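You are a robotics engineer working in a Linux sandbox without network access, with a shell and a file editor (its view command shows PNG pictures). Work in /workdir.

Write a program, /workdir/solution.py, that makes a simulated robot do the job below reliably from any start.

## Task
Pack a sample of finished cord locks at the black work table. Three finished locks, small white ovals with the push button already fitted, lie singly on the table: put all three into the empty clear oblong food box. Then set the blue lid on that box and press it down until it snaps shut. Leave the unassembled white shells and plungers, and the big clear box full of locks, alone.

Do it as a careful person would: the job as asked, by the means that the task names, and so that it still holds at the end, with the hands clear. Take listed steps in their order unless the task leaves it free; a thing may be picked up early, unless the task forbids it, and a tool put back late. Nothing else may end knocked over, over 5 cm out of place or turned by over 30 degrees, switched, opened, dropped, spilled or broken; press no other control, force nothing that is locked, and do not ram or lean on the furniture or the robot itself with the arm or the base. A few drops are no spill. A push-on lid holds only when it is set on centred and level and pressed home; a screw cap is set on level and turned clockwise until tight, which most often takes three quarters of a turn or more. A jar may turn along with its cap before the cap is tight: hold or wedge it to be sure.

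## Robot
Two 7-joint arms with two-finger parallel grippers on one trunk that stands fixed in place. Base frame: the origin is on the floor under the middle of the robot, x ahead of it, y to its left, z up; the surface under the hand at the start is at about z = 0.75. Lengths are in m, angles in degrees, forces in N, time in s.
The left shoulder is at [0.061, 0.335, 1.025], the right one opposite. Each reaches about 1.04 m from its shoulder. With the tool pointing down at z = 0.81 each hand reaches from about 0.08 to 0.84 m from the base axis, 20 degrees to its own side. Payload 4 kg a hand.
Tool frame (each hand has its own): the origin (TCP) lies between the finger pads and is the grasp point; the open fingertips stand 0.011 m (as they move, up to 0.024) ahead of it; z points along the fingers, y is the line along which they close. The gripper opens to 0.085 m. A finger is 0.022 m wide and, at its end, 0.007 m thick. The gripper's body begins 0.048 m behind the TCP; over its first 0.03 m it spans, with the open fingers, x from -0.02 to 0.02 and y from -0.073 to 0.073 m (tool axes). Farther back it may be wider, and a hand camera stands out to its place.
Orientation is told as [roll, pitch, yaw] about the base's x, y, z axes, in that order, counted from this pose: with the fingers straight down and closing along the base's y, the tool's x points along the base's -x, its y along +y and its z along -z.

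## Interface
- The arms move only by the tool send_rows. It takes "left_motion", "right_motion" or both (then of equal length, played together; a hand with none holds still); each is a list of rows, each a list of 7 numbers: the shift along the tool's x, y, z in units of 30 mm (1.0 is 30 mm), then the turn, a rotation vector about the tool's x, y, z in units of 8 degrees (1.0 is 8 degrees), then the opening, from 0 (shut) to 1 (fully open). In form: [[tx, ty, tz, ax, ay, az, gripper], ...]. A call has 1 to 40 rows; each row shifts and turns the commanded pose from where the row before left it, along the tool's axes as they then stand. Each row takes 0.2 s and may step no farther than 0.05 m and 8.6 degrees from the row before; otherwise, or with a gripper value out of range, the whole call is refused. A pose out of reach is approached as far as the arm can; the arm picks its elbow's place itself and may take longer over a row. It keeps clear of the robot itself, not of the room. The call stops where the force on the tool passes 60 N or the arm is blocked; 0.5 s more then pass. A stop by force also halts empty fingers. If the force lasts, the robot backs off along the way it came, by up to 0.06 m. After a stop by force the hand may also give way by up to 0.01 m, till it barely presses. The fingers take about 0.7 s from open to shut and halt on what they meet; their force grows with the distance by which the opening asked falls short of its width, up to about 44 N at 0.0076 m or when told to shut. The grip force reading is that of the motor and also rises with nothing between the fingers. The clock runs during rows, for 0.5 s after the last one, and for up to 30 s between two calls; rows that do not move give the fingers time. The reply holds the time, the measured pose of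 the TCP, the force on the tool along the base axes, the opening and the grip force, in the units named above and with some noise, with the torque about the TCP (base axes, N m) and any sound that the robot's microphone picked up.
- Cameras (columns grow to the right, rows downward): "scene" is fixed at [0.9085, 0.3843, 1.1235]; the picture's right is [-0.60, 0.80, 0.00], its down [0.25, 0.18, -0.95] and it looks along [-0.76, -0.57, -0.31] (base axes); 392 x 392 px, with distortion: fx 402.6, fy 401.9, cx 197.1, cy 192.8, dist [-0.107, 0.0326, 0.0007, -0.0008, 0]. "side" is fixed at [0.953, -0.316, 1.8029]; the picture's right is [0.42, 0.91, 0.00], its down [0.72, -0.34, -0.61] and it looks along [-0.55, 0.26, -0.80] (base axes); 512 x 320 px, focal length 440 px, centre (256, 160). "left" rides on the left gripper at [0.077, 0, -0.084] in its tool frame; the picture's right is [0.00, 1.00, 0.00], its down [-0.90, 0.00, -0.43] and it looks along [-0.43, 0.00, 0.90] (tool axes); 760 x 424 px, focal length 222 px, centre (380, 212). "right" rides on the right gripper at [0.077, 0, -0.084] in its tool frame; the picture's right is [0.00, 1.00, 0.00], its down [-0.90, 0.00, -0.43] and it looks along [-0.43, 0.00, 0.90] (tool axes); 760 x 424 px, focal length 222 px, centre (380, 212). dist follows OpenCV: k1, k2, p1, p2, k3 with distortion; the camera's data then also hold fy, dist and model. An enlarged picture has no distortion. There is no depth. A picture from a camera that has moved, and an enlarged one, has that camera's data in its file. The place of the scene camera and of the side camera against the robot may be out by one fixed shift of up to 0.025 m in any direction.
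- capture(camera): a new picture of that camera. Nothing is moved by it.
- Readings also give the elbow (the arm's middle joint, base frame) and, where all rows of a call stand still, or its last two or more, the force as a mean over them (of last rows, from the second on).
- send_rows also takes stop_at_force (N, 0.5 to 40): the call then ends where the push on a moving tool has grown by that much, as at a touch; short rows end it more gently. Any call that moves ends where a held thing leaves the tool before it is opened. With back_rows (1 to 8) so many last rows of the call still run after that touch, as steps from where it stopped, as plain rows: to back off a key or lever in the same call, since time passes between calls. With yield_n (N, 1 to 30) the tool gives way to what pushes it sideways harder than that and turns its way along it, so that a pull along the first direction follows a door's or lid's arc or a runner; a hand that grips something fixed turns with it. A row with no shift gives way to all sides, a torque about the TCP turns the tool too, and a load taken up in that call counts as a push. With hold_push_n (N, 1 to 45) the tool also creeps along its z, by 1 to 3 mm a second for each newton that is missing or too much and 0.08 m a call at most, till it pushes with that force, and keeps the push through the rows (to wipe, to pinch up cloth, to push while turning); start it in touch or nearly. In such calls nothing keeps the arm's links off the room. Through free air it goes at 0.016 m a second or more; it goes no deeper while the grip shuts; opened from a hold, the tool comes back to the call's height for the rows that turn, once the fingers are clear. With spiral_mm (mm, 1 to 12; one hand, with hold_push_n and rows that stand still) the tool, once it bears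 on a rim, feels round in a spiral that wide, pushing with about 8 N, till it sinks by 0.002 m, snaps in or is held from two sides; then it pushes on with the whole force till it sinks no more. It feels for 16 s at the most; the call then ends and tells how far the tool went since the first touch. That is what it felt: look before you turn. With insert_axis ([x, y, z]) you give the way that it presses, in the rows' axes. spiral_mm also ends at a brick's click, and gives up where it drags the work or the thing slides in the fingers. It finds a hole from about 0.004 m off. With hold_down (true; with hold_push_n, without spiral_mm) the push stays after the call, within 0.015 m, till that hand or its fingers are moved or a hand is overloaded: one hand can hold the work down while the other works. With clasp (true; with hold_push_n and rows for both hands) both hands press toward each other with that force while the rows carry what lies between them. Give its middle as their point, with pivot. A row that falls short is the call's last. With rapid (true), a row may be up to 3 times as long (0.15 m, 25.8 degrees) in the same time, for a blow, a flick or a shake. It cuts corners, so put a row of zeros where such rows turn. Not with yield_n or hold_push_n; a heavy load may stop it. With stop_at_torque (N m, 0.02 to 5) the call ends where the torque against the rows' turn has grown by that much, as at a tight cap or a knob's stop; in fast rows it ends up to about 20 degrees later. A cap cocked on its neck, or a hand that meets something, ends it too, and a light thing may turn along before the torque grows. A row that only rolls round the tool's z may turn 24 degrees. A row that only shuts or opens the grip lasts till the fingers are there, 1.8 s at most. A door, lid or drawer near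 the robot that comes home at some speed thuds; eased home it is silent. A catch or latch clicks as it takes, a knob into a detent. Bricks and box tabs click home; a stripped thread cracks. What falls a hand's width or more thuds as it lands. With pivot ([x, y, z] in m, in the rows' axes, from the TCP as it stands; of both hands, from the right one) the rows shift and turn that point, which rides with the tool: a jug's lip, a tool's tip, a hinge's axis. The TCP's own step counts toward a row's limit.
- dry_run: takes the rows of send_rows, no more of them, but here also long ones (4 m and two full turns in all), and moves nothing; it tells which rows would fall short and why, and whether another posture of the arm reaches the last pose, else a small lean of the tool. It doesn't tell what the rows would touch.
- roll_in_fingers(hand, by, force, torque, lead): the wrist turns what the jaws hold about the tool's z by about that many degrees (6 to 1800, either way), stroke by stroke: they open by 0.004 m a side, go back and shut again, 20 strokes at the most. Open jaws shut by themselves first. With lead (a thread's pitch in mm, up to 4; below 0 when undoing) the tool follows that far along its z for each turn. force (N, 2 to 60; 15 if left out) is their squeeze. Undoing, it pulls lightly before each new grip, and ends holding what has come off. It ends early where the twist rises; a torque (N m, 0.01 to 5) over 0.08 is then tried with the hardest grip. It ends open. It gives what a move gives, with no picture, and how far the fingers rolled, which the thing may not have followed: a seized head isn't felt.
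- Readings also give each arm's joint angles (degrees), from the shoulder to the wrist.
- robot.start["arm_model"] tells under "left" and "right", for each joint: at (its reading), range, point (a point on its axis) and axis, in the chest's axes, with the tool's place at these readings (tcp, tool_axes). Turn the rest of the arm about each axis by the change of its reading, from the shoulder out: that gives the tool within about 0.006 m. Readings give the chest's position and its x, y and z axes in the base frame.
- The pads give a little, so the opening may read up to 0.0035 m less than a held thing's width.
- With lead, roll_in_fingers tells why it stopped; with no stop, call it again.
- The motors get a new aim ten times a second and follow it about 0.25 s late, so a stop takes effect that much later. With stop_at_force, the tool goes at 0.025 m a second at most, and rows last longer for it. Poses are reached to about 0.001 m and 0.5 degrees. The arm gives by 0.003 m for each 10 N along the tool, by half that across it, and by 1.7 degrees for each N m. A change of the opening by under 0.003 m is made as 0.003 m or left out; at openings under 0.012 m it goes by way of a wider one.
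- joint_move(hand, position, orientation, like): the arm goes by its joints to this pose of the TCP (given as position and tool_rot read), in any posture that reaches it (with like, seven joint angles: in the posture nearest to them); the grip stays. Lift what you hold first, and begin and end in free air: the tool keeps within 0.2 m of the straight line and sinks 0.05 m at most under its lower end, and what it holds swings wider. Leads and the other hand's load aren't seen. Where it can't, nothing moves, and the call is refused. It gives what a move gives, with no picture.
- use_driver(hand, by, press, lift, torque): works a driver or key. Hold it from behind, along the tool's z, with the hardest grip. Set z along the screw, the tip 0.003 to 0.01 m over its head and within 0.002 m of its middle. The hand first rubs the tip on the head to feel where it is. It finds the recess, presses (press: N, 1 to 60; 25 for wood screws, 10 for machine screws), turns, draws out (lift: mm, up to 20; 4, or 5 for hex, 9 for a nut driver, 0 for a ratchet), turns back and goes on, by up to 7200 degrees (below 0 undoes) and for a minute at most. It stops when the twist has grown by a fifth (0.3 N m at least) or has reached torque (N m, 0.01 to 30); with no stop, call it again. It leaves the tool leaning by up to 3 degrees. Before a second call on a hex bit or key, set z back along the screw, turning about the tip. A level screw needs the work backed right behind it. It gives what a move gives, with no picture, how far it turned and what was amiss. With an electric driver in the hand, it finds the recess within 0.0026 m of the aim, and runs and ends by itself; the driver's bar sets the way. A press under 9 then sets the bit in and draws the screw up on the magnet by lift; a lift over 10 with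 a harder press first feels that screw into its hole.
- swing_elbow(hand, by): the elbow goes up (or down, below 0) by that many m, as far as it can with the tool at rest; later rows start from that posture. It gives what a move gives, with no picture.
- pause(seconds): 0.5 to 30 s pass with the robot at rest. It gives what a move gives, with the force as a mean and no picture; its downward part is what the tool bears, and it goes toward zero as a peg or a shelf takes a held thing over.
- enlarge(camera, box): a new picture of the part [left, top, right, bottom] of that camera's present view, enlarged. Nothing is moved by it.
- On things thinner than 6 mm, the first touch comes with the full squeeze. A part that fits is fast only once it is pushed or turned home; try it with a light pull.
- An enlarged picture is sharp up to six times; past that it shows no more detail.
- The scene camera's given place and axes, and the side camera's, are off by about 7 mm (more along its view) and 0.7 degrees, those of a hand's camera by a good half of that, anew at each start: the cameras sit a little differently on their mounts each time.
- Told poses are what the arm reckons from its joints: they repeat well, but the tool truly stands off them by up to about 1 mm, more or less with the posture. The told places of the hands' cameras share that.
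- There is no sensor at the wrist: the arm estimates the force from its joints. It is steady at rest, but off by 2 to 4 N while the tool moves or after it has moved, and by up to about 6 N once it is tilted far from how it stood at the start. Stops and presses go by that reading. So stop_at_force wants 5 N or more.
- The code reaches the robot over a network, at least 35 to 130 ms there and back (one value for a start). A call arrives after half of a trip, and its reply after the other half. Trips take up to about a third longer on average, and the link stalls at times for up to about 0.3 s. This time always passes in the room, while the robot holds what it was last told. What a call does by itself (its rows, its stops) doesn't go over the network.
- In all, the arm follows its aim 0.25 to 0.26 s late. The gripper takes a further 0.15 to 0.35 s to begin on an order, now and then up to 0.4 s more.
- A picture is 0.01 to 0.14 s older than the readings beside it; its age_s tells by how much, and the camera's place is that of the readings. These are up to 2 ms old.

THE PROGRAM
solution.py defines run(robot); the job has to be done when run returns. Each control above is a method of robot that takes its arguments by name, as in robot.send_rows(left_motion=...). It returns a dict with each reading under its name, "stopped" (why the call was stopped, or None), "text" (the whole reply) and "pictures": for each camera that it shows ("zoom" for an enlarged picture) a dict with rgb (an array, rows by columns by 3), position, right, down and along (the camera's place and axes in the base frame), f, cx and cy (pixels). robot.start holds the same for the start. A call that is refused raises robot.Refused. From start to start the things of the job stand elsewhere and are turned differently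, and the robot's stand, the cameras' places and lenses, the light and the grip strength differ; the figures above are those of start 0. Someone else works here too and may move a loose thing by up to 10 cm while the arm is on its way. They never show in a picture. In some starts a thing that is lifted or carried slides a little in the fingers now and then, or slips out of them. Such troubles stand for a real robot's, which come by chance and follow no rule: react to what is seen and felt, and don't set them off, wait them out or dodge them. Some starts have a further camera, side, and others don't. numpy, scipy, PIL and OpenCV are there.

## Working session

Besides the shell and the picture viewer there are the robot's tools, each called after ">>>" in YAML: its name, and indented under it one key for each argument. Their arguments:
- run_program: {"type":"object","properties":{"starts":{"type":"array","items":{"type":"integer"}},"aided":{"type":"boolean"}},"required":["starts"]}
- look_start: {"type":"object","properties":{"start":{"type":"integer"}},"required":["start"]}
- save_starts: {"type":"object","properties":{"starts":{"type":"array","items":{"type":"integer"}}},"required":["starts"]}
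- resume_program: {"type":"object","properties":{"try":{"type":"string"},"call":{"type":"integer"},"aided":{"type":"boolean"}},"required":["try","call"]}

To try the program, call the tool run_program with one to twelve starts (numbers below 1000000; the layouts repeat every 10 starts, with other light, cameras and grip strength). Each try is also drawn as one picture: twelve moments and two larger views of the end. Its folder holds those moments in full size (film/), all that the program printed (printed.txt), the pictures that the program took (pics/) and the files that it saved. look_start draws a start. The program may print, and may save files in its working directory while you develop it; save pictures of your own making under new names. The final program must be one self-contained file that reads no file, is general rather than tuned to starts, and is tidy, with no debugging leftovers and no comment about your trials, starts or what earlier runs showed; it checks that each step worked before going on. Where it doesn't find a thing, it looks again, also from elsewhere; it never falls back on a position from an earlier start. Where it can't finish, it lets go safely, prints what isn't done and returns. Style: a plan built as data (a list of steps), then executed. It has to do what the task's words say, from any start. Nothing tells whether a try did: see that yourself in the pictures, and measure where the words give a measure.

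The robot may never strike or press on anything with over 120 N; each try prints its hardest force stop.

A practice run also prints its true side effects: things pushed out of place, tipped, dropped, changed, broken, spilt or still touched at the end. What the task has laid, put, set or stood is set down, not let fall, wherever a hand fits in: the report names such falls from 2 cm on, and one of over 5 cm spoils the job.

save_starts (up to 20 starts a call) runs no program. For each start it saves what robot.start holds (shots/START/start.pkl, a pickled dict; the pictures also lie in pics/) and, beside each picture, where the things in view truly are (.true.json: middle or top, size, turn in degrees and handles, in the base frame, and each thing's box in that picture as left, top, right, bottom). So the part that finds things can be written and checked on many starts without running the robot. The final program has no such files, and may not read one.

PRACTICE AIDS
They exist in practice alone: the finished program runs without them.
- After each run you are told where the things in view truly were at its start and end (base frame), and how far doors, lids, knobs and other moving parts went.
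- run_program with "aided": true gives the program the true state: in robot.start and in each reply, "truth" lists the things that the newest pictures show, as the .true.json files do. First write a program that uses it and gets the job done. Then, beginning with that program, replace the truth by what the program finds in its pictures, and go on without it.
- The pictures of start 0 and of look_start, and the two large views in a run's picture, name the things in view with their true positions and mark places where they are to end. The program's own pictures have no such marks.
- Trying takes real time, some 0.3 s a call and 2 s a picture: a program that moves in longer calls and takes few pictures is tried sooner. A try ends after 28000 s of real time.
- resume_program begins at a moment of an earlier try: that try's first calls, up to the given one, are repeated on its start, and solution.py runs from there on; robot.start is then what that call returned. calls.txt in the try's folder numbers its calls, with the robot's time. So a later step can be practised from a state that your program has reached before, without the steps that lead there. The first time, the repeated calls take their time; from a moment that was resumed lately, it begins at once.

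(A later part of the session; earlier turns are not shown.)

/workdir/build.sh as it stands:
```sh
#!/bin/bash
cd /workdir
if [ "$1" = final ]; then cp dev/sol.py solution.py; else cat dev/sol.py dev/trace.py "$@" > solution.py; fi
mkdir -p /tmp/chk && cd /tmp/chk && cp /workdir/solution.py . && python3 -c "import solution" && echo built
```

```bash
cd /workdir && sed -n 820,1210p solution.py
```

```text
                self.packed.append(self.box.local(lock.place))

    def look_into_box(self, yaw):
        hand = self.use(self.hand)
        if not hand.calibrated:
            self.calibrate(hand)
        view = self.watch_box(lambda: hand.aim(self.box.place, yaw, 0.2))
        floor = self.box.moved(z=LOCK_MIDDLE - BOX_DEPTH).place
        self.note_packed(spot_locks(view, floor, 0.07, close=True))

    def box_holds(self, number):
        """Whether that many locks show in the box; glare may hide one from one side."""
        first, self.packed = self.hand.yaw, []
        for yaw in (first, first + 90):
            try:
                self.look_into_box(self.hand.easy_yaw(yaw, 110))
            except Setback:
                self.find_box()
                self.look_into_box(self.hand.easy_yaw(yaw, 110))
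            if len(self.packed) >= number:
                return True
        if self.none_lie_flat:
            self.note_packed(self.find_blobs(self.box.place)[0])
        return len(self.packed) >= number

    def find_blobs(self, place):
        """Light things near there that, unlike glare, stay put in three views; and the last one."""
        hand = self.hand_for(place, self.box.place)
        middle, seen = np.array([*place[:2], self.table + 0.014]), []
        for aside in (0.06, -0.06, 0):
            hand.aim(middle, hand.side * 25, 0.27, aside)
            view = hand.look(middle, 0.13)
            blobs = spot_blobs(view, middle, 0.14)
            seen.append([blob.place for blob in blobs])
        return [blob for blob in blobs if all(among(blob.place, places) for places in seen)], view

    def follow_leads(self):
        """Look closely at each lead till one is a finished lock; returns it and that view."""
        while self.leads:
            self.leads.sort(key=lambda lead: lead[1] * self.hand.side < 0)
            lead = self.leads.pop(0)
            hand = self.hand_for(lead, self.box.place)
            hand.aim(lead, hand.side * 25, 0.21)
            view = hand.look(lead, 0.06)
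            locks = spot_locks(view, lead, 0.025, close=True)
            if locks:
                return locks[0], view
            self.dismissed.append(lead)
        return None

    def find_lock(self):
        found = self.follow_leads()
        if found:
            return found
        for view, middle in self.scout(self.losses[-1] if self.losses else None):
            locks = spot_locks(view, middle + LOCK_MIDDLE * UP, (0.35, 0.45), close=False)
            self.leads = [place for place, _ in locks
                          if min(hand.stretch(place) for hand in self.hands) < REACH
                          and not self.in_box(place) and not among(place, self.dismissed)]
            del self.leads[LOCKS - len(self.packed):]
            found = self.follow_leads()
            if found:
                return found
        self.dismissed, self.none_lie_flat = [], bool(self.losses)
        for loss in reversed(self.losses):
            blobs, view = self.find_blobs(loss)
            blobs = [blob for blob in blobs if not self.in_box(blob.place)]
            if blobs:
                return min(blobs, key=lambda blob: apart(blob.place, loss)), view
        raise Setback("no further finished lock is to be seen")

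    def lock_grasp(self, lock, view):
        """A grasp with bare table under the fingers, and where to come down clear of the box.

        The shell is rounded, so the fingertips take its ends level and right down on the table.
        To make room the hand may twist, keep to one side or come in from ahead or behind; only
        as a last resort does it close across the lock's button.
        """
        def lightness(points):
            return sample(view.rgb, view.pixels(points)[None]).max(-1)

        def grid(xs, ys, z):
            return np.array([[x, side * y, z] for x in xs for y in ys for side in (1, -1)])

        def overlap(pose):
            return max(0.0, MM - BOX.gap(self.box, pose.carry(knuckles)).min())

        def poses(twist, aside, ahead):
            tool = pointing_down(lock.place, self.hand.easy_yaw(lock.yaw + twist, easiest))
            tool = tool.at_height(self.table + FINGERTIP - 0.0005).moved(y=aside)
            return tool.moved(x=np.clip(ahead, -0.003, 0.003)), tool.moved(x=ahead)

        def cost(choice):
            twist, aside, ahead = choice
            grasp, entry = poses(*choice)
            clutter = np.mean(lightness(entry.carry(tips)) > 1.6 * bare_table)
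            awkward = twists[twist] + abs(aside) / 0.01 + abs(ahead) / 0.03
            return overlap(entry) / 0.003 + overlap(grasp) / 0.006 + 25 * clutter + awkward

        easiest = max(80, 100 + self.hand.bearing(lock.place))
        tips = grid(np.linspace(-0.012, 0.012, 7), (0.019, 0.0225, 0.026), 0.02)
        knuckles = grid((-0.015, 0.015), np.linspace(0, 0.054, 5), 0)
        around = [lock.turned(z=angle).carry([0.022, 0, 0]) for angle in range(0, 360, 10)]
        bare_table = np.percentile(lightness(around), 30)
        twists = {0: 0, 20: 1, -20: 1, 90: 5}
        choices = product(twists, (0, 0.003, -0.003), np.arange(-6, 7) * 0.004)
        return poses(*min(choices, key=cost))

    def pick_lock(self, lock, view):
        hand = self.hand
        grasp, entry = self.lock_grasp(lock, view)
        hand.opening = 0.037
        hand.reach(entry.at_height(self.travel_height))
        expect(hand.feel_to(entry) < 0.03, "something is in the fingers' way")
        if hand.reading["stopped"]:
            hand.move(hand.pose.moved(z=-MM))
        if apart(entry.place, grasp.place) > MM:
            hand.feel_to(grasp.at_height(hand.pose.place[2]))
        hand.grip(0.012)
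        expect(0.016 < hand.width < 0.028, "the fingers missed the lock")
        hand.held_width, self.taken_from = 0.015, hand.pose
        hand.move(entry.at_height(self.travel_height), step=0.02)

    def place_lock(self):
        hand = self.hand
        slot = max(SLOTS, key=lambda s: min((apart(s, other) for other in self.packed), default=1))

        def goal():
            """Leaning toward the box's middle keeps the knuckles off the rim."""
            spot = self.box.moved(*slot, -BOX_DEPTH - 0.001).turned(y=-6 * np.sign(slot[0]))
            across = hand.easy_yaw(self.box.yaw + 90, 90) - self.box.yaw
            return spot @ pointing_down(FINGERTIP * UP, across)

        self.watch_box(lambda: hand.reach(goal().at_height(self.travel_height)))
        hand.reach(goal().at_height(self.travel_height - 0.02))
        expect(hand.feel_to(goal()) < 0.018, "the lock met something on its way into the box")
        hand.grip(hand.width + 0.008)
        hand.rise_to(self.travel_height)

    def pack_lock(self, number):
        if len(self.packed) >= number:
            return
        lock, view = self.find_lock()
        try:
            self.pick_lock(lock, view)
            self.place_lock()
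        except Setback:
            self.losses.append(self.hand.pose.place)
            raise

    # ------------------------------------------------------------ the lid

    def measure_lid(self, rough):
        """The lid's full pose from two close views, or None if it is not about there."""
        hand = self.hand_for(rough.moved(z=WRIST).place, self.box.place)
        hand.opening = FULL_OPENING
        views, blobs = [], []
        for aside in (0.06, -0.06):
            hand.aim(rough.place, hand.easy_yaw(rough.yaw, 100), 0.23, aside)
            views.append(hand.look(rough.place, 0.125))
            blobs.append(spot_lid(views[-1], rough.place, 0.2))
            if not blobs[-1]:
                return None
        middle = crossing([view.camera.place for view in views], [blob.place for blob in blobs])
        for roll, pitch in ((0, 0), (25, 0), (-25, 0), (0, 20), (0, -20)):
            guess = Pose(middle, blobs[0].axes).turned(roll, pitch).moved(z=-0.009)
            lid, agreement = fit(LID, views, guess, (20, 20, 20, 25, 25, 15), (20, 12, 6, 3, 1.5))
            if agreement > 0.7:
                return lid
        return None

    def find_lid(self):
        lid = self.lid and self.measure_lid(self.lid)
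        views = self.scout(self.lid.place if self.lid else None)
        while not lid:
            view, middle = next(views, (None, None))
            expect(view, "the lid is nowhere to be seen")
            rough = spot_lid(view, middle + 0.017 * UP, (0.35, 0.45))
            lid = rough and self.measure_lid(rough)
        self.lid = lid.facing(self.lid.yaw) if self.lid else lid
        if self.lid_on_table() and self.lid.axes[2, 0] < -0.02:     # the tab props its end up
            self.lid = self.lid.turned(z=180)

    def lid_on_table(self):
        return self.lid.place[2] < self.table + 0.009

    def lid_on_seat(self):
        return abs(self.box.local(self.lid.place)[2] + LID_SEAT) < 0.003 and self.lid.tilt < 1.5

    def lid_is_seated(self):
        self.find_lid()
        return self.lid_on_seat()

    def seat(self):
        """The box's frame, turned so that its x is where the held lid's tab is to go."""
        hand = self.hand
        yaw = hand.easy_yaw(self.box.yaw, np.clip(hand.side * hand.yaw, 70, 210))
        return self.box.facing(yaw + 180)

    def lid_side(self):
        """The side of the lid that is to lie away from the fingers."""
        def merit(side):
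            points = (self.lid @ lid_grasp(side)).carry(GRIPPER)
            off_box = np.maximum(BOX.gap(self.box, points), self.box.local(points)[:, 2])
            room = min(off_box.min(), points[:, 2].min() - self.table)
            uphill = -side * self.lid.axes[2, 1] > 0.1
            homeward = side * self.box.facing(self.lid.yaw).local(home.place)[1] < 0
            return min(room, -0.005), side != self.missed_side, min(room, 0.002), uphill, homeward

        home = self.box_home or self.box
        return max((1, -1), key=merit)

    def see_lid(self, side, guess, slack):
        """The lid's pose, from a hand that is at its ridge."""
        ridge = Pose(np.array([0, -side * LID_RIDGE, LID_RECESS]))
        lid, agreement = fit(LID, [self.hand.look()], guess, slack, (14, 7, 3, 1.5), ridge)
        expect(agreement > 0.6, "the lid is not where it was")
        return lid

    def approach_ridge(self, side):
        """Get over the ridge, leaning like the lid or as nearly so as the arm can.

        Returns the grasp in the lid's frame.
        """
        inner_tip = Pose(np.array([0, -side * (LID_RIDGE - 0.01), LID_RECESS]))
        to_level = turn_vector(self.lid.axes.T @ turn(z=self.lid.yaw))
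        for share in (0, 0.2, 0.4, 0.6):
            grasp = inner_tip.turned(*(share * to_level)) @ inner_tip.inverse() @ lid_grasp(side)
            above = (self.lid @ grasp).moved(z=-0.04)
            if self.hand.move(above.at_height(max(self.travel_height, above.place[2]))):
                return grasp
        raise Setback("the lid is out of the arm's reach")

    def pinch_lid(self, side):
        """The ridge is low, so the fingers go right down; a lid that may rock is pressed less."""
        hand, self.missed_side = self.hand, side
        hand.opening = 0.026
        grasp = self.approach_ridge(side)
        short = hand.feel_to((self.lid @ grasp).moved(z=-0.012))
        expect(short < 0.004, "something is in the fingers' way")
        self.lid = self.see_lid(side, self.lid, (3, 3, 2, 2, 2, 2))
        for depth in (0.004, 0.005) if self.lid_on_table() else (0.002, 0.003, 0.004):
            short = hand.feel_to((self.lid @ grasp).moved(z=depth))
            expect(short < depth + 0.003, "the fingers did not get astride the lid's ridge")
            hand.grip(0.0)
            if 0.008 < hand.width < 0.015:
                hand.held_width, self.taken_from, self.missed_side = 0.006, hand.pose, None
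                return
            hand.grip(0.026)
        raise Setback("the fingers missed the lid's ridge")

    def bring_lid(self, goal, held, step=0.03):
        """Move the lid, whose pose in the tool's frame is `held`."""
        self.hand.reach(goal @ held.inverse(), step=step, about=held.place)

    def lift_lid(self, side):
        """Take it up level, and out from under the box's rim if it lies that close."""
        height = max(self.box.place[2] + HOVER, self.lid.place[2] + 0.02)
        place = self.lid.at_height(height).place
        gaps = BOX.gap(self.box, self.lid.carry(LID.rings[0]))
        if self.lid.place[2] < self.table + 0.045 and gaps.min() < 0.012:
            away = BOX.outward(self.box, place)
            place += 0.022 * away / (np.linalg.norm(away) + 1e-9)
        self.bring_lid(Pose(place, turn(z=self.lid.yaw)), lid_grasp(side).inverse(), step=0.012)

    def hook_lid(self, side):
        """Bring the held lid over the box and hook it on; False if a touch stopped it early."""
        hand, held = self.hand, lid_grasp(side).inverse()
        hover = (-0.035, side * 0.015, HOVER)
        self.watch_box(lambda: self.bring_lid(self.seat().moved(*hover), held), -side * 0.12)
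        held = hand.pose.inverse() @ self.see_lid(side, hand.pose @ held, (10, 1, 1.5, 5, 8, 3))
        seat = self.seat()
        start = seat @ hook_pose(side, *HOOK[0][1:])
        self.bring_lid(start.moved(z=0.012), held)
        self.bring_lid(start, held)
        stages = np.vstack([np.linspace(a[1:], b[1:], b[0] + 1)[1:]
                            for a, b in zip(HOOK, HOOK[1:])])
        poses = [seat @ hook_pose(side, *stage) @ held.inverse() for stage in stages]
        unhindered = hand.follow(poses, rest=0, stop_at_force=TOUCH)
        return unhindered or hand.pose.near(poses[-1], 0.003, 2)

    def set_lid(self):
        for hand in self.hands:
            hand.heard_snap = False
        self.find_lid()
        hand, side = self.hand, self.lid_side()
        self.pinch_lid(side)
        try:
            self.lift_lid(side)
            if not self.hook_lid(side):
                hand.rise_to(self.travel_height + 0.01)
                expect(self.hook_lid(side), "the lid caught on the rim")
            hand.grip(0.026)
        finally:
            self.box_home = self.box_home or self.box
            if not hand.held_width:
                self.lid = hand.pose @ lid_grasp(side).inverse()
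        hand.rise_to(self.travel_height + 0.02)

    def snapped(self):
        return any(hand.heard_snap for hand in self.hands)

    def press_lid(self):
        if not (self.lid_on_seat() or self.lid_is_seated()):
            self.set_lid()
            expect(self.lid_is_seated(), "the lid is not on its seat")
        hand = self.hand
        hand.opening = 0.0
        for along, force in ((0, 30), (0.04, 40), (-0.04, 40)):
            top = pointing_down(self.lid.carry([along, 0, LID_RECESS + FINGERTIP]),
                                hand.easy_yaw(self.lid.yaw, 100))
            hand.reach(top.moved(z=-0.02))
            short = hand.feel_to(top.moved(z=0.008), 0.001)
            expect(0.002 < short < 0.011, "the lid's top is not where it was")
            hand.follow([], rest=12, hold_push_n=force)
            hand.rise_to(self.travel_height + 0.03)
            if self.snapped():
                return

    def lid_is_shut(self):
        return self.lid_is_seated() and self.snapped()

    def lid_home(self):
        """Where the seated lid would be if the box had not moved."""
        return (self.box_home or self.box).facing(self.lid.yaw).at_height(self.lid.place[2])

    def box_is_home(self):
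        return self.lid_on_seat() and self.lid.near(self.lid_home(), 0.015, 10)

    def slide_box_home(self):
        """If setting the lid on has shoved the box aside, draw it back by the shut lid."""
        if self.box_is_home():
            return
        expect(self.lid_is_shut(), "the lid does not look shut")
        hand = self.hand
        self.pinch_lid(self.lid_side())
        try:
            self.bring_lid(self.lid_home(), hand.pose.inverse() @ self.lid, step=0.006)
        finally:
            hand.grip(0.026)
        hand.rise_to(self.travel_height + 0.02)
        self.box, self.lid = self.box_home, self.lid_home()
        self.find_lid()


# ---------------------------------------------------------------- the plan

class Step(NamedTuple):
    what: str
    act: Callable
    worked: Callable
    tries: int


PLAN = [
    Step("find the food box", Job.find_box, partial(Job.box_holds, number=0), 3),
    *[Step(f"put lock {number} of {LOCKS} into the box", partial(Job.pack_lock, number=number),
           partial(Job.box_holds, number=number), 7) for number in range(1, LOCKS + 1)],
    Step("set the lid on the box", Job.set_lid, Job.lid_is_seated, 14),
    Step("press the lid shut", Job.press_lid, Job.lid_is_shut, 5),
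    Step("see that the box is still in its place", Job.slide_box_home, Job.box_is_home, 4),
]


def attempt(job, action):
    try:
        if job.box_lost:
            job.find_box()
        return action(job)
    except Setback as setback:
        print(f"  Setback: {setback}.")
        job.let_go()
        return False


def run(robot):
    job = Job(robot)
    for done, step in enumerate(PLAN):
        print(f"Step: {step.what}.")
        for _ in range(step.tries):
            attempt(job, step.act)
            if attempt(job, step.worked):
                break
        else:
            print("Not done: " + "; ".join(left.what for left in PLAN[done:]) + ".")
            break
    else:
        print("Done: the locks are in the box and its lid has snapped shut.")
    job.clear()
```

```bash
cd /workdir && cat dev/sheet.py && python3 dev/sheet.py 071 && for s in 140 141 142 143 144 145 146 147 148 149; do echo "== $s"; ls runs/071_start$s | tr '\n' ' '; echo; grep -i -h "heard\|snap" runs/071_start$s/calls.txt | cut -c1-200 | head -5; done
```

```text
import sys, glob
from PIL import Image, ImageDraw
run = sys.argv[1]
dirs = sorted(glob.glob(f"runs/{run}_start*"))
W = 300
sheet = Image.new("RGB", (W*5, (W+220)*((len(dirs)+4)//5)))
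for i, d in enumerate(dirs):
    last = sorted(glob.glob(d+"/film/*.png"))[-1]
    im = Image.open(last).convert("RGB")
    import numpy as np
    a = np.asarray(im).astype(float)
    blue = (a[...,2] > 1.35*a[...,0]+12) & (a[...,2] > 1.15*a[...,1]) & (a[...,1] > 1.08*a[...,0])
    ys, xs = np.nonzero(blue)
    cx, cy = (np.median(xs), np.median(ys)) if len(xs) else (im.width/2, im.height/2)
    h = 75
    crop = im.crop((int(cx-h), int(cy-h+10), int(cx+h), int(cy+h+10))).resize((W, W), Image.LANCZOS)
    x0, y0 = W*(i%5), (W+220)*(i//5)
    sheet.paste(crop, (x0, y0))
    z = sorted(glob.glob(d+"/pics/*_zoom.png"))[-1]
    zi = Image.open(z).convert("RGB"); zi.thumbnail((W, 220))
    sheet.paste(zi, (x0, y0+W))
    ImageDraw.Draw(sheet).text((x0+4, y0+4), d.split("start")[-1], fill=(255,255,0))
sheet.save(f"dbg/ends_{run}.png")
== 140
calls.txt film film.png pics printed.txt solution.py 
== 141
calls.txt film film.png pics printed.txt solution.py 
== 142
calls.txt film film.png pics printed.txt solution.py 
== 143
calls.txt film film.png pics printed.txt solution.py 
== 144
calls.txt film film.png pics printed.txt solution.py 
== 145
calls.txt film film.png pics printed.txt solution.py 
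== 146
calls.txt film film.png pics printed.txt solution.py 
== 147
calls.txt film film.png pics printed.txt solution.py 
== 148
calls.txt film film.png pics printed.txt solution.py 
== 149
calls.txt film film.png pics printed.txt solution.py 
```

View /workdir/dbg/ends_071.png

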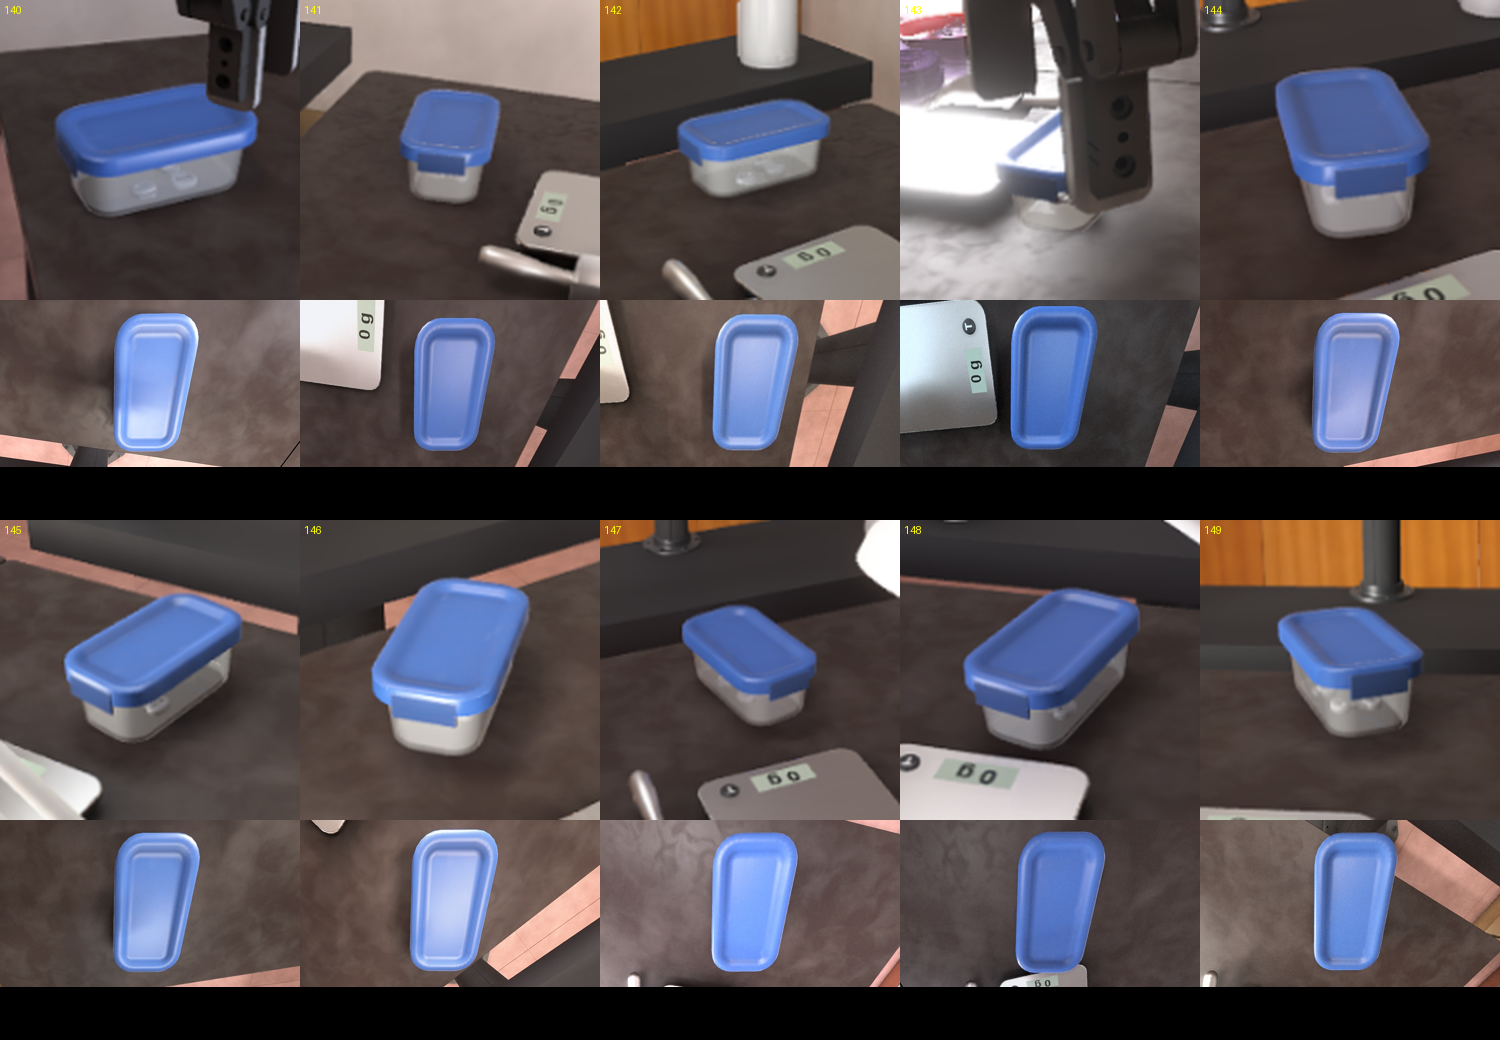

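```bash
cd /workdir && head -c 1500 runs/071_start148/calls.txt; echo; echo ....; for s in 141 144 146 147 148; do echo "=== $s"; grep -n -i "left the\|slip\|leaves\|stopped" runs/071_start$s/calls.txt | cut -c1-220 | head -30; done
```

```text
1 2.4 s send_rows
2 4.2 s send_rows
3 4.3 s capture
4 13.2 s send_rows
5 13.3 s enlarge
6 17.1 s send_rows
7 17.2 s enlarge
8 19.7 s send_rows
9 19.8 s enlarge
10 23.4 s send_rows
11 23.5 s enlarge
12 25.1 s send_rows
13 25.2 s enlarge
14 30.2 s send_rows
15 30.4 s capture
16 34.8 s send_rows
17 34.9 s enlarge
18 37.5 s send_rows
19 43.3 s send_rows
20 44.9 s send_rows
21 46.9 s send_rows
22 50.7 s send_rows
23 50.8 s enlarge
24 52.0 s send_rows
25 56.8 s send_rows
26 58.4 s send_rows
27 60.2 s send_rows
28 61.8 s send_rows
29 61.9 s enlarge
30 67.1 s send_rows
31 67.2 s enlarge
32 69.8 s send_rows
33 75.6 s send_rows
34 77.4 s send_rows
35 79.4 s send_rows
36 83.2 s send_rows
37 83.3 s enlarge
38 84.5 s send_rows
39 89.3 s send_rows
40 91.3 s send_rows
41 93.1 s send_rows
42 94.5 s send_rows
43 94.6 s enlarge
44 99.8 s send_rows
45 105.0 s send_rows
46 105.1 s enlarge
47 109.0 s send_rows
48 109.0 s enlarge
49 111.5 s send_rows
50 111.6 s enlarge
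51 115.2 s send_rows
52 115.3 s enlarge
53 117.8 s send_rows
54 117.9 s enlarge
55 120.6 s send_rows
56 126.4 s send_rows
57 128.2 s send_rows
58 130.2 s send_rows
59 133.3 s send_rows
60 133.4 s enlarge
61 134.7 s send_rows
62 139.5 s send_rows
63 141.1 s send_rows
64 143.0 s send_rows
65 144.6 s send_rows
66 144.7 s enlarge
67 149.3 s send_rows
68 149.4 s capture
69 152.5 s send_rows
70 152.6 s enlarge
71 154.4 s send_rows
72 154.5 s enlarge
73 156.1 s send_rows
74 160.7 s send_rows
75 160.8 s capture
76 163.5 s send_rows
77 165.3
....
=== 141
=== 144
=== 146
=== 147
=== 148
```

View /workdir/runs/071_start142/film.png

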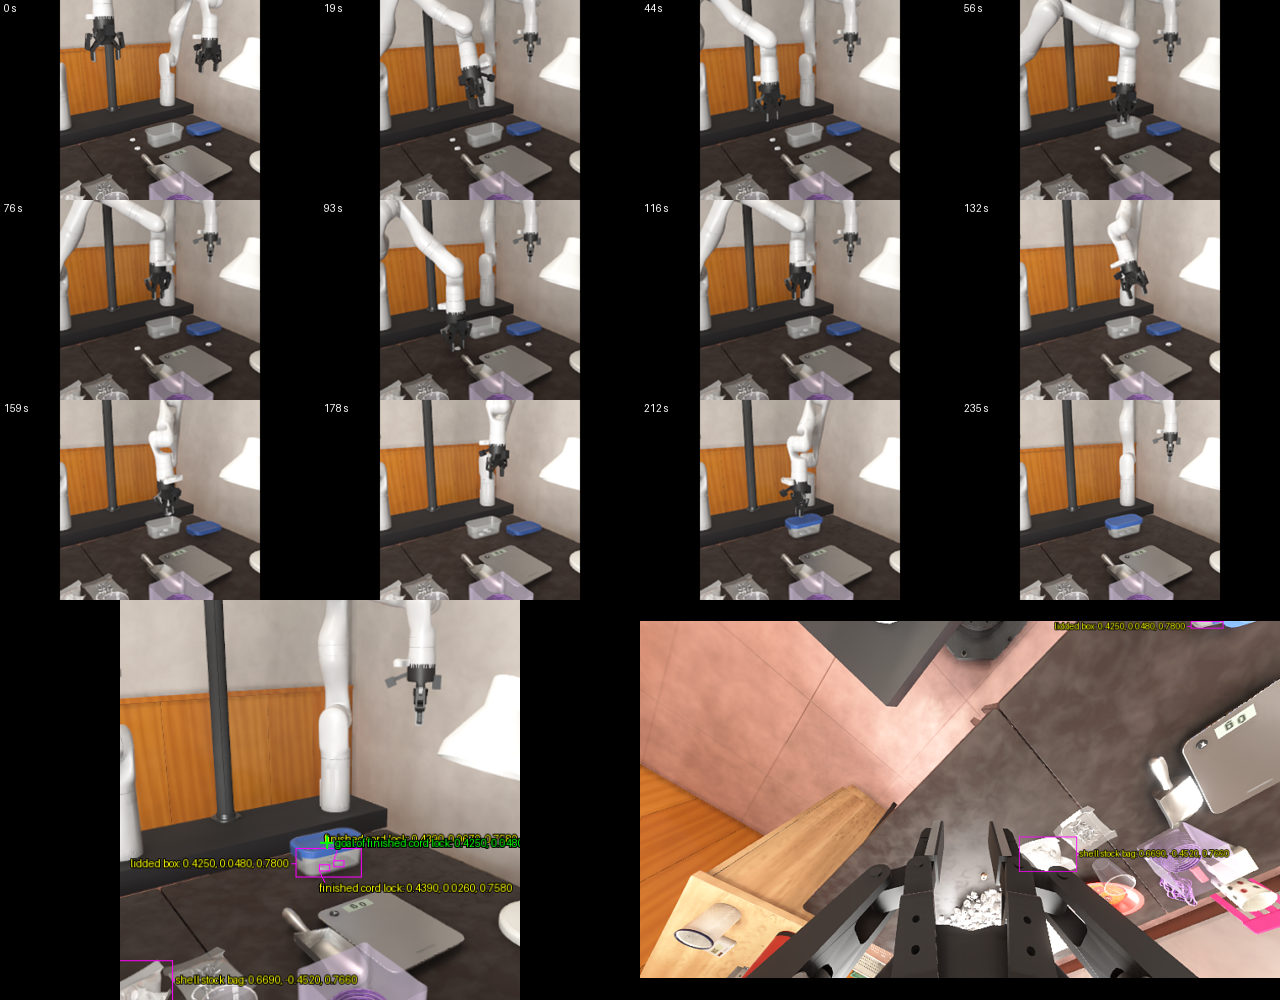

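```bash
cd /workdir && sed -n 14,40p runs/071_start142/calls.txt; ls runs/071_start142/pics | head -40; for s in 140 141 144 146 147 148; do echo "=== $s"; awk '{printf "%s:%s:%s ", $1,$2,substr($4,1,3)} END{print ""}' runs/071_start$s/calls.txt | tr ' ' '\n' | sed -n '58,175p' | tr '\n' ' '; echo; done
```

```text
14 37.1 s send_rows
15 37.2 s capture
16 41.7 s send_rows
17 41.8 s enlarge
18 44.5 s send_rows
19 50.3 s send_rows
20 51.9 s send_rows
21 53.9 s send_rows
22 55.7 s send_rows
23 55.8 s enlarge
24 58.3 s send_rows
25 58.4 s capture
26 60.4 s send_rows
27 60.5 s enlarge
28 61.8 s send_rows
29 66.6 s send_rows
30 68.6 s send_rows
31 70.4 s send_rows
32 76.4 s send_rows
33 76.5 s enlarge
34 83.9 s send_rows
35 84.0 s enlarge
36 86.8 s send_rows
37 92.7 s send_rows
38 94.3 s send_rows
39 96.3 s send_rows
40 98.5 s send_rows
000_left.json
000_left.png
000_right.json
000_right.png
000_scene.json
000_scene.png
000_side.json
000_side.png
003_right.json
003_right.png
006_zoom.json
006_zoom.png
008_zoom.json
008_zoom.png
011_zoom.json
011_zoom.png
013_zoom.json
013_zoom.png
016_zoom.json
016_zoom.png
019_right.json
019_right.png
021_zoom.json
021_zoom.png
030_zoom.json
030_zoom.png
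032_right.json
032_right.png
034_zoom.json
034_zoom.png
043_zoom.json
043_zoom.png
046_zoom.json
046_zoom.png
054_zoom.json
054_zoom.png
062_zoom.json
062_zoom.png
066_zoom.json
066_zoom.png
=== 140
58:131.1:sen 59:134.8:sen 60:134.9:enl 61:136.1:sen 62:140.8:sen 63:142.3:sen 64:144.1:sen 65:145.6:sen 66:145.7:enl 67:150.9:sen 68:150.9:cap 69:153.9:sen 70:153.9:enl 71:155.7:sen 72:155.7:enl 73:157.3:sen 74:161.7:sen 75:161.7:cap 76:164.3:sen 77:165.8:sen 78:168.4:sen 79:171.5:sen 80:171.6:enl 81:171.7:cap 82:173.1:sen 83:174.2:sen 84:182.8:sen 85:184.3:sen 86:185.6:sen 87:191.6:sen 88:191.7:enl 89:193.4:sen 90:193.4:enl 91:195.5:sen 92:199.2:sen 93:202.1:sen 94:203.7:sen 95:205.2:sen 96:205.2:enl 97:206.8:sen 98:206.8:enl 99:208.0:sen 100:213.0:sen  
=== 141
58:133.1:sen 59:135.0:sen 60:135.1:enl 61:136.3:sen 62:141.0:sen 63:142.6:sen 64:144.3:sen 65:150.3:sen 66:150.3:enl 67:157.9:sen 68:157.9:cap 69:160.9:sen 70:161.0:enl 71:162.5:sen 72:162.6:enl 73:164.4:sen 74:169.0:sen 75:169.0:cap 76:171.6:sen 77:173.3:sen 78:175.9:sen 79:177.3:sen 80:178.9:sen 81:180.6:sen 82:180.7:enl 83:182.4:sen 84:182.5:enl 85:184.3:sen 86:184.3:enl 87:186.1:sen 88:186.1:enl 89:188.0:sen 90:191.5:sen 91:191.6:cap 92:194.2:sen 93:195.7:sen 94:197.7:sen 95:199.4:sen 96:199.4:enl 97:199.6:cap 98:200.9:sen 99:202.1:sen 100:210.7:sen 101:212.2:sen 102:213.6:sen 103:215.1:sen 104:215.2:enl 105:216.9:sen 106:217.0:enl 107:219.3:sen 108:222.9:sen 109:225.9:sen 110:227.4:sen 111:229.0:sen 112:229.0:enl 113:230.6:sen 114:230.6:enl 115:231.8:sen 116:235.1:sen  
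=== 144
58:125.2:sen 59:128.4:sen 60:128.5:enl 61:129.7:sen 62:134.5:sen 63:136.1:sen 64:137.8:sen 65:139.4:sen 66:139.5:enl 67:144.2:sen 68:144.3:cap 69:147.3:sen 70:147.4:enl 71:149.1:sen 72:149.2:enl 73:150.9:sen 74:155.4:sen 75:155.5:cap 76:158.0:sen 77:159.8:sen 78:161.9:sen 79:163.5:sen 80:165.2:sen 81:165.3:enl 82:167.1:sen 83:167.2:enl 84:169.2:sen 85:169.3:enl 86:170.9:sen 87:170.9:enl 88:172.6:sen 89:177.2:sen 90:177.2:cap 91:179.9:sen 92:181.6:sen 93:184.2:sen 94:187.4:sen 95:187.4:enl 96:187.6:cap 97:189.0:sen 98:190.2:sen 99:198.7:sen 100:200.3:sen 101:201.7:sen 102:203.6:sen 103:203.6:enl 104:205.2:sen 105:205.3:enl 106:206.9:sen 107:210.8:sen 108:213.8:sen 109:215.3:sen 110:216.9:sen 111:217.0:enl 112:218.6:sen 113:218.6:enl 114:219.9:sen 115:224.4:sen  
=== 146
58:136.5:sen 59:138.7:sen 60:138.7:enl 61:139.9:sen 62:144.7:sen 63:146.6:sen 64:148.4:sen 65:149.7:sen 66:149.8:enl 67:153.7:sen 68:153.8:cap 69:156.8:sen 70:156.8:enl 71:158.4:sen 72:158.4:enl 73:160.1:sen 74:164.6:sen 75:164.7:cap 76:167.2:sen 77:169.0:sen 78:170.7:sen 79:172.4:sen 80:173.6:sen 81:175.1:sen 82:175.2:enl 83:177.0:sen 84:177.0:enl 85:178.8:sen 86:178.9:enl 87:180.4:sen 88:180.5:enl 89:182.1:sen 90:186.7:sen 91:186.7:cap 92:189.3:sen 93:190.8:sen 94:193.4:sen 95:195.8:sen 96:195.9:enl 97:196.0:cap 98:197.4:sen 99:198.5:sen 100:207.1:sen 101:208.6:sen 102:210.0:sen 103:211.5:sen 104:211.6:enl 105:213.2:sen 106:213.2:enl 107:214.8:sen 108:218.4:sen 109:221.3:sen 110:222.9:sen 111:224.4:sen 112:224.5:enl 113:226.3:sen 114:226.3:enl 115:227.6:sen 116:231.3:sen  
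=== 147
58:126.7:sen 59:130.5:sen 60:130.6:enl 61:131.9:sen 62:137.2:sen 63:138.6:sen 64:140.4:sen 65:142.1:sen 66:142.2:enl 67:147.6:sen 68:147.7:cap 69:150.8:sen 70:150.9:enl 71:152.6:sen 72:152.7:enl 73:154.6:sen 74:159.3:sen 75:159.4:cap 76:162.1:sen 77:163.9:sen 78:166.4:sen 79:167.5:sen 80:169.1:sen 81:170.8:sen 82:172.5:sen 83:173.7:sen 84:175.3:sen 85:175.5:enl 86:177.3:sen 87:177.4:enl 88:179.3:sen 89:179.5:enl 90:181.3:sen 91:181.5:enl 92:183.2:sen 93:187.8:sen 94:187.9:cap 95:190.6:sen 96:192.2:sen 97:194.9:sen 98:198.3:sen 99:198.4:enl 100:198.6:cap 101:200.1:sen 102:201.3:sen 103:209.9:sen 104:211.8:sen 105:213.2:sen 106:214.8:sen 107:214.9:enl 108:216.8:sen 109:216.9:enl 110:218.8:sen 111:222.5:sen 112:225.5:sen 113:227.1:sen 114:228.7:sen 115:228.9:enl 116:230.5:sen 117:230.7:enl 118:231.9:sen 119:235.8:sen  
=== 148
58:130.2:sen 59:133.3:sen 60:133.4:enl 61:134.7:sen 62:139.5:sen 63:141.1:sen 64:143.0:sen 65:144.6:sen 66:144.7:enl 67:149.3:sen 68:149.4:cap 69:152.5:sen 70:152.6:enl 71:154.4:sen 72:154.5:enl 73:156.1:sen 74:160.7:sen 75:160.8:cap 76:163.5:sen 77:165.3:sen 78:166.7:sen 79:168.5:sen 80:169.9:sen 81:171.5:sen 82:171.6:enl 83:173.2:sen 84:173.3:enl 85:175.2:sen 86:175.2:enl 87:177.1:sen 88:177.2:enl 89:178.8:sen 90:183.4:sen 91:183.5:cap 92:186.2:sen 93:187.9:sen 94:190.6:sen 95:192.5:sen 96:194.1:sen 97:195.8:sen 98:195.9:enl 99:197.6:sen 100:197.8:enl 101:199.6:sen 102:199.7:enl 103:201.6:sen 104:201.6:enl 105:203.1:sen 106:207.7:sen 107:207.8:cap 108:210.4:sen 109:212.2:sen 110:214.8:sen 111:216.8:sen 112:216.9:enl 113:217.1:cap 114:218.5:sen 115:219.7:sen 116:223.2:sen 117:224.8:sen 118:226.0:sen 119:227.8:sen 120:227.9:enl 121:229.5:sen 122:229.6:enl 123:234.2:sen 124:239.0:sen 125:239.1:enl 126:240.9:sen 127:241.0:enl 128:242.7:sen 129:245.7:sen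 130:245.8:cap 131:248.4:sen 132:250.2:sen 133:251.8:sen 134:253.2:sen 135:253.3:enl 136:253.4:cap 137:254.8:sen 138:256.0:sen 139:264.6:sen 140:266.4:sen 141:267.8:sen 142:273.8:sen 143:273.9:enl 144:275.7:sen 145:275.8:enl 146:278.0:sen 147:281.6:sen 148:284.6:sen 149:286.2:sen 150:287.8:sen 151:287.9:enl 152:289.7:sen 153:289.8:enl 154:291.6:sen 155:291.8:enl 156:293.4:sen 157:293.5:enl 158:299.5:sen 159:302.5:sen 160:302.6:cap 161:305.2:sen 162:307.0:sen 163:308.6:sen 164:310.2:sen 165:311.8:sen 166:317.6:sen 167:317.7:enl 168:319.3:sen 169:319.4:enl 170:322.4:sen 171:323.6:sen  
```

```bash
cd /workdir && cat dev/trace.py; cat dev/drop.py; cat dev/cfg.py; grep -l "slipped" runs/*/printed.txt | while read f; do echo "$f $(grep -c slipped $f) $(grep -B3 slipped $f | grep Step | tail -1)"; done | tail -70
```

```text
# ======== dev tracing (not part of the final program)
import time as _t, pickle as _pk
np.set_printoptions(precision=4, suppress=True, linewidth=200)
_log = open('trace.txt', 'w'); _print = print
def print(*a):
    _print(*a, file=_log, flush=True)
    if not str(a[0]).startswith('   ') and not str(a[0]).startswith('Step'): _print(*a)
_TR = {'truth': None, 'views': []}
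def _fmt(p):
    if p is None: return 'None'
    v = turn_vector(turn(z=-p.yaw) @ p.axes)
    return '%s yaw %.1f roll %.1f pitch %.1f' % (p.place, p.yaw, v[0], v[1])
def _true(*names):
    return [(o['name'][:8], o['centre'], o.get('yaw'), o.get('tilt')) for o in (_TR['truth'] or []) if o['name'] in names]
class _Robot:
    def __init__(s, r): s._r = r; s.start = r.start; s.Refused = r.Refused
    def send_rows(s, **k):
        r = s._r.send_rows(**k); h = 'left' if 'left_motion' in k else 'right'
        opt = {a: b for a, b in k.items() if not a.endswith('_motion')}
        heard = [l for l in r['text'].splitlines() if l.startswith('heard')]
        if _VERBOSE or r['stopped'] or heard:
            print('    t%.1f %s n%d' % (r['time_s'], h[0], len(k[h + '_motion'])), r[h + '_position'], r[h + '_tool_rot'], 'F', r[h + '_wrist_force'], 'w', r[h + '_gripper_width'], opt or '', (r['stopped'] or '')[:70], heard or '', 'J', [round(j) for j in r[h + '_joint angles']], [l[-70:] for l in r['text'].splitlines() if 'out of reach' in l] or '')
        return r
    def joint_move(s, **k):
        r = s._r.joint_move(**k); h = k['hand']
        print('    t%.1f JOINT_MOVE %s' % (r['time_s'], h), r[h + '_position'], r[h + '_tool_rot'], r['stopped'], 'J', [round(j) for j in r[h + '_joint angles']]); return r
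    def capture(s, **k): r = s._r.capture(**k); _TR['truth'] = r.get('truth'); return r
    def enlarge(s, **k): r = s._r.enlarge(**k); _TR['truth'] = r.get('truth'); return r
_VERBOSE = True
def _wrap(owner, name, after):
    f = getattr(owner, name)
    def g(*a, **k):
        r = f(*a, **k); after(r, *a, **k); return r
    setattr(owner, name, g)
_wrap(Job, 'calibrate', lambda r, j, h: print('   calib', h.name, h.mount.place * 1000, turn_vector(h.mount.axes), 'box', _fmt(j.box), _true('lidded box')))
_wrap(Job, 'watch_box', lambda r, j, *a, **k: print('   box', _fmt(j.box), _true('lidded box')))
_wrap(Job, 'look_into_box', lambda r, j, y: print('   packed', np.round(j.packed, 3).tolist(), _true('finished cord lock')))
_wrap(Job, 'lock_grasp', lambda r, j, l, v: print('   lock', _fmt(l), 'grasp yaw %.0f' % yaw_of(r[0].axes @ DOWN), 'entry', r[1].place - l.place, _true('finished cord lock')))
_wrap(Job, 'find_lid', lambda r, j: print('   lid', _fmt(j.lid), _true('lid', 'lidded box')))
_wrap(Job, 'see_lid', lambda r, j, s, g, k: print('   see_lid', s, 'rel', _fmt(lid_grasp(s) @ j.hand.pose.inverse() @ r), 'world', _fmt(r), 'guess', _fmt(g), _true('lid')))
_wrap(Hand, 'feel_to', lambda r, h, g, *a: print('   felt %.1f mm short' % (r * 1000), 't', h.reading['time_s'], h.pose.place, h.reading[h.name + '_wrist_force']))
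_wrap(Hand, 'grip', lambda r, h, o: print('   grip %.3f ->' % o, h.width, h.reading[h.name + '_grip_force'], h.reading[h.name + '_wrist_force']))
def _keep(r, h, *a, **k):
    _TR['views'].append(dict(rgb=r.rgb.astype(np.uint8), told=tuple(r.told), camera=tuple(r.camera), f=r.f, centre=r.centre, gap=r.finger_gap, tool=tuple(h.pose), hand=h.name, t=h.reading['time_s'], truth=_TR['truth']))
_wrap(Hand, 'look', _keep)
_run = run
def run(robot):
    try: _run(_Robot(robot))
    finally: _pk.dump(_TR['views'], open('views.pkl', 'wb'))
_fit = fit
def fit(shape, views, *a, **k):
    r = _fit(shape, views, *a, **k); print('     fit', 'box' if shape is BOX else 'lid', len(views), '%.2f' % r[1]); return r
_wrap(Job, 'find_blobs', lambda r, j, p: print('   blobs near', p, [_fmt(b) for b in r[0]], _true('finished cord lock')))

# ======== dev: let go of held things on purpose, to practise the recovery
_D = {'rng': None, 'left': {'lid': _LID_DROPS, 'lock': _LOCK_DROPS}, 'way': None, 'job': None}
_send = _Robot.send_rows
def _drop_send(s, **k):
    job = _D['job']; h = job.hand
    if _D['rng'] is None: _D['rng'] = np.random.default_rng(int(s.start['pictures']['scene']['rgb'].astype(int).sum()) + _SEED)
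    key = h and h.name + '_motion'
    kind = h and key in k and {0.006: 'lid', 0.015: 'lock'}.get(h.held_width)
    if not kind:
        _D['way'] = None
    elif _D['left'][kind] > 0:
        rows = np.array(k[key]); way = np.cumsum(np.linalg.norm(rows[:, :3], axis=1) * 0.03)
        if _D['way'] is None:
            far = apart(h.pose.place if kind == 'lock' else job.lid.place, job.box.place)
            _D['way'] = _D['rng'].uniform(0.03 if far < 0.04 else 0.08, 0.07 + far + (0.07 if far < 0.04 else 0.02))
        if way[-1] > _D['way']:
            at = int(np.argmax(way > _D['way'])); rows = rows[:at + 3]; shut = rows[0, 6]
            rows[at:, 6] = (h.width + 0.012) / 0.085; _D['left'][kind] -= 1; _D['way'] = None
            _send(s, **{key: rows.tolist()}); print('  DROPPED', kind)
            return _send(s, **{key: [[0] * 6 + [shut]] * 3})
        _D['way'] -= way[-1]
    return _send(s, **k)
_Robot.send_rows = _drop_send
_wrap(Job, '__init__', lambda r, j, robot: _D.update(job=j))
if _LOCK_DROPS == 0: PLAN[1:4] = []
if _LID_DROPS == 0: PLAN[4:] = []
_LID_DROPS, _LOCK_DROPS, _SEED = 2, 0, 11
runs/015_start2/printed.txt 2 
runs/015_start8/printed.txt 1 
runs/015_start9/printed.txt 1 
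runs/023_start2/printed.txt 1 
runs/025_start20/printed.txt 5 
runs/025_start21/printed.txt 3 
runs/025_start22/printed.txt 2 
runs/025_start23/printed.txt 3 
runs/025_start24/printed.txt 3 
runs/025_start25/printed.txt 3 
runs/025_start26/printed.txt 3 
runs/025_start27/printed.txt 3 
runs/025_start28/printed.txt 4 
runs/025_start29/printed.txt 3 
runs/027_start30/printed.txt 3 
runs/027_start31/printed.txt 3 
runs/027_start32/printed.txt 3 
runs/027_start33/printed.txt 3 
runs/027_start34/printed.txt 3 
runs/027_start35/printed.txt 3 
runs/027_start36/printed.txt 3 
runs/027_start37/printed.txt 3 
runs/028_start44/printed.txt 1 
runs/028_start48/printed.txt 2 
runs/032_start51/printed.txt 1 
runs/038_start62/printed.txt 2 
runs/038_start67/printed.txt 1 
runs/038_start77/printed.txt 1 
runs/038_start82/printed.txt 1 
runs/039_start62/printed.txt 1 
runs/039_start67/printed.txt 2 
runs/039_start92/printed.txt 2 
runs/040_start60/printed.txt 2 
runs/040_start61/printed.txt 4 
runs/040_start63/printed.txt 5 
runs/040_start64/printed.txt 4 
runs/040_start65/printed.txt 5 
runs/040_start66/printed.txt 4 
runs/040_start68/printed.txt 6 
runs/040_start69/printed.txt 4 
runs/048_start60/printed.txt 5 
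runs/048_start62/printed.txt 5 
runs/048_start63/printed.txt 7 
runs/048_start64/printed.txt 4 
runs/048_start65/printed.txt 4 
runs/048_start67/printed.txt 5 
runs/049_start115/printed.txt 3 Step: set the lid on the box.
runs/049_start116/printed.txt 1 Step: set the lid on the box.
runs/052_start115/printed.txt 1 
runs/053_start115/printed.txt 1 
runs/057_start2/printed.txt 1 
runs/057_start9/printed.txt 3 
runs/058_start124/printed.txt 1 Step: set the lid on the box.
runs/058_start126/printed.txt 1 Step: set the lid on the box.
runs/059_start138/printed.txt 3 Step: set the lid on the box.
runs/070_start60/printed.txt 2 
runs/070_start61/printed.txt 2 
runs/070_start62/printed.txt 2 
runs/070_start63/printed.txt 3 
runs/070_start64/printed.txt 2 
runs/070_start66/printed.txt 2 
runs/070_start68/printed.txt 2 
runs/070_start69/printed.txt 2 
runs/071_start141/printed.txt 1 Step: set the lid on the box.
runs/071_start144/printed.txt 1 Step: set the lid on the box.
runs/071_start146/printed.txt 1 Step: set the lid on the box.
runs/071_start147/printed.txt 1 Step: set the lid on the box.
runs/071_start148/printed.txt 3 Step: set the lid on the box.
```

```bash
cd /workdir && cp dev/sol.py dev/sol_v7.py && diff dev/sol_v6.py dev/sol.py; ./build.sh
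```

```text
177c177
<     return (rgb[..., 2] - 0.6 * rgb[..., 0]) / 100
---
>     return (rgb[..., 2] - 0.8 * rgb[..., 0]) / 100
520c520
<         self.sounds = []
---
>         self.heard_snap = False
587,588c587,588
<             self.sounds += [line for line in self.reading["text"].splitlines()
<                             if line.startswith("heard")]
---
>             self.heard_snap |= any(line.startswith("heard") and "snap" in line
>                                    for line in self.reading["text"].splitlines())
1086c1086
<         """Bring the held lid over the box and hook it on; False if it was stopped by a touch."""
---
>         """Bring the held lid over the box and hook it on; False if a touch stopped it early."""
1098c1098,1099
<         return hand.follow(poses, rest=0, stop_at_force=TOUCH)
---
>         unhindered = hand.follow(poses, rest=0, stop_at_force=TOUCH)
>         return unhindered or hand.pose.near(poses[-1], 0.003, 2)
1100a1102,1103
>         for hand in self.hands:
>             hand.heard_snap = False
1116,1142d1118
<     def lid_home(self):
<         """Where the seated lid would be if the box had not moved."""
<         return (self.box_home or self.box).facing(self.lid.yaw).at_height(self.lid.place[2])
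< 
<     def box_is_home(self):
<         return self.lid.near(self.lid_home(), 0.03, 20)
< 
<     def slide_box_home(self):
<         """If the lid has shoved the box aside, draw it back by the lid."""
<         if self.box_is_home():
<             return
<         self.reseat_lid()
<         hand = self.hand
<         self.pinch_lid(self.lid_side())
<         try:
<             self.bring_lid(self.lid_home(), hand.pose.inverse() @ self.lid, step=0.006)
<         finally:
<             hand.grip(0.026)
<         hand.rise_to(self.travel_height + 0.02)
<         self.box, self.lid = self.box_home, self.lid_home()
<         self.find_lid()
< 
<     def reseat_lid(self):
<         if not self.lid_is_seated():
<             self.set_lid()
<             expect(self.lid_is_seated(), "the lid is not on its seat")
< 
1144c1120
<         return any("snap" in sound for hand in self.hands for sound in hand.sounds)
---
>         return any(hand.heard_snap for hand in self.hands)
1147,1148c1123,1125
<         if not self.lid_on_seat():
<             self.reseat_lid()
---
>         if not (self.lid_on_seat() or self.lid_is_seated()):
>             self.set_lid()
>             expect(self.lid_is_seated(), "the lid is not on its seat")
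1164a1142,1163
>     def lid_home(self):
>         """Where the seated lid would be if the box had not moved."""
>         return (self.box_home or self.box).facing(self.lid.yaw).at_height(self.lid.place[2])
> 
>     def box_is_home(self):
>         return self.lid_on_seat() and self.lid.near(self.lid_home(), 0.015, 10)
> 
>     def slide_box_home(self):
>         """If setting the lid on has shoved the box aside, draw it back by the shut lid."""
>         if self.box_is_home():
>             return
>         expect(self.lid_is_shut(), "the lid does not look shut")
>         hand = self.hand
>         self.pinch_lid(self.lid_side())
>         try:
>             self.bring_lid(self.lid_home(), hand.pose.inverse() @ self.lid, step=0.006)
>         finally:
>             hand.grip(0.026)
>         hand.rise_to(self.travel_height + 0.02)
>         self.box, self.lid = self.box_home, self.lid_home()
>         self.find_lid()
> 
1180d1178
<     Step("see that the box is still in its place", Job.slide_box_home, Job.box_is_home, 4),
1181a1180
>     Step("see that the box is still in its place", Job.slide_box_home, Job.box_is_home, 4),
built
```

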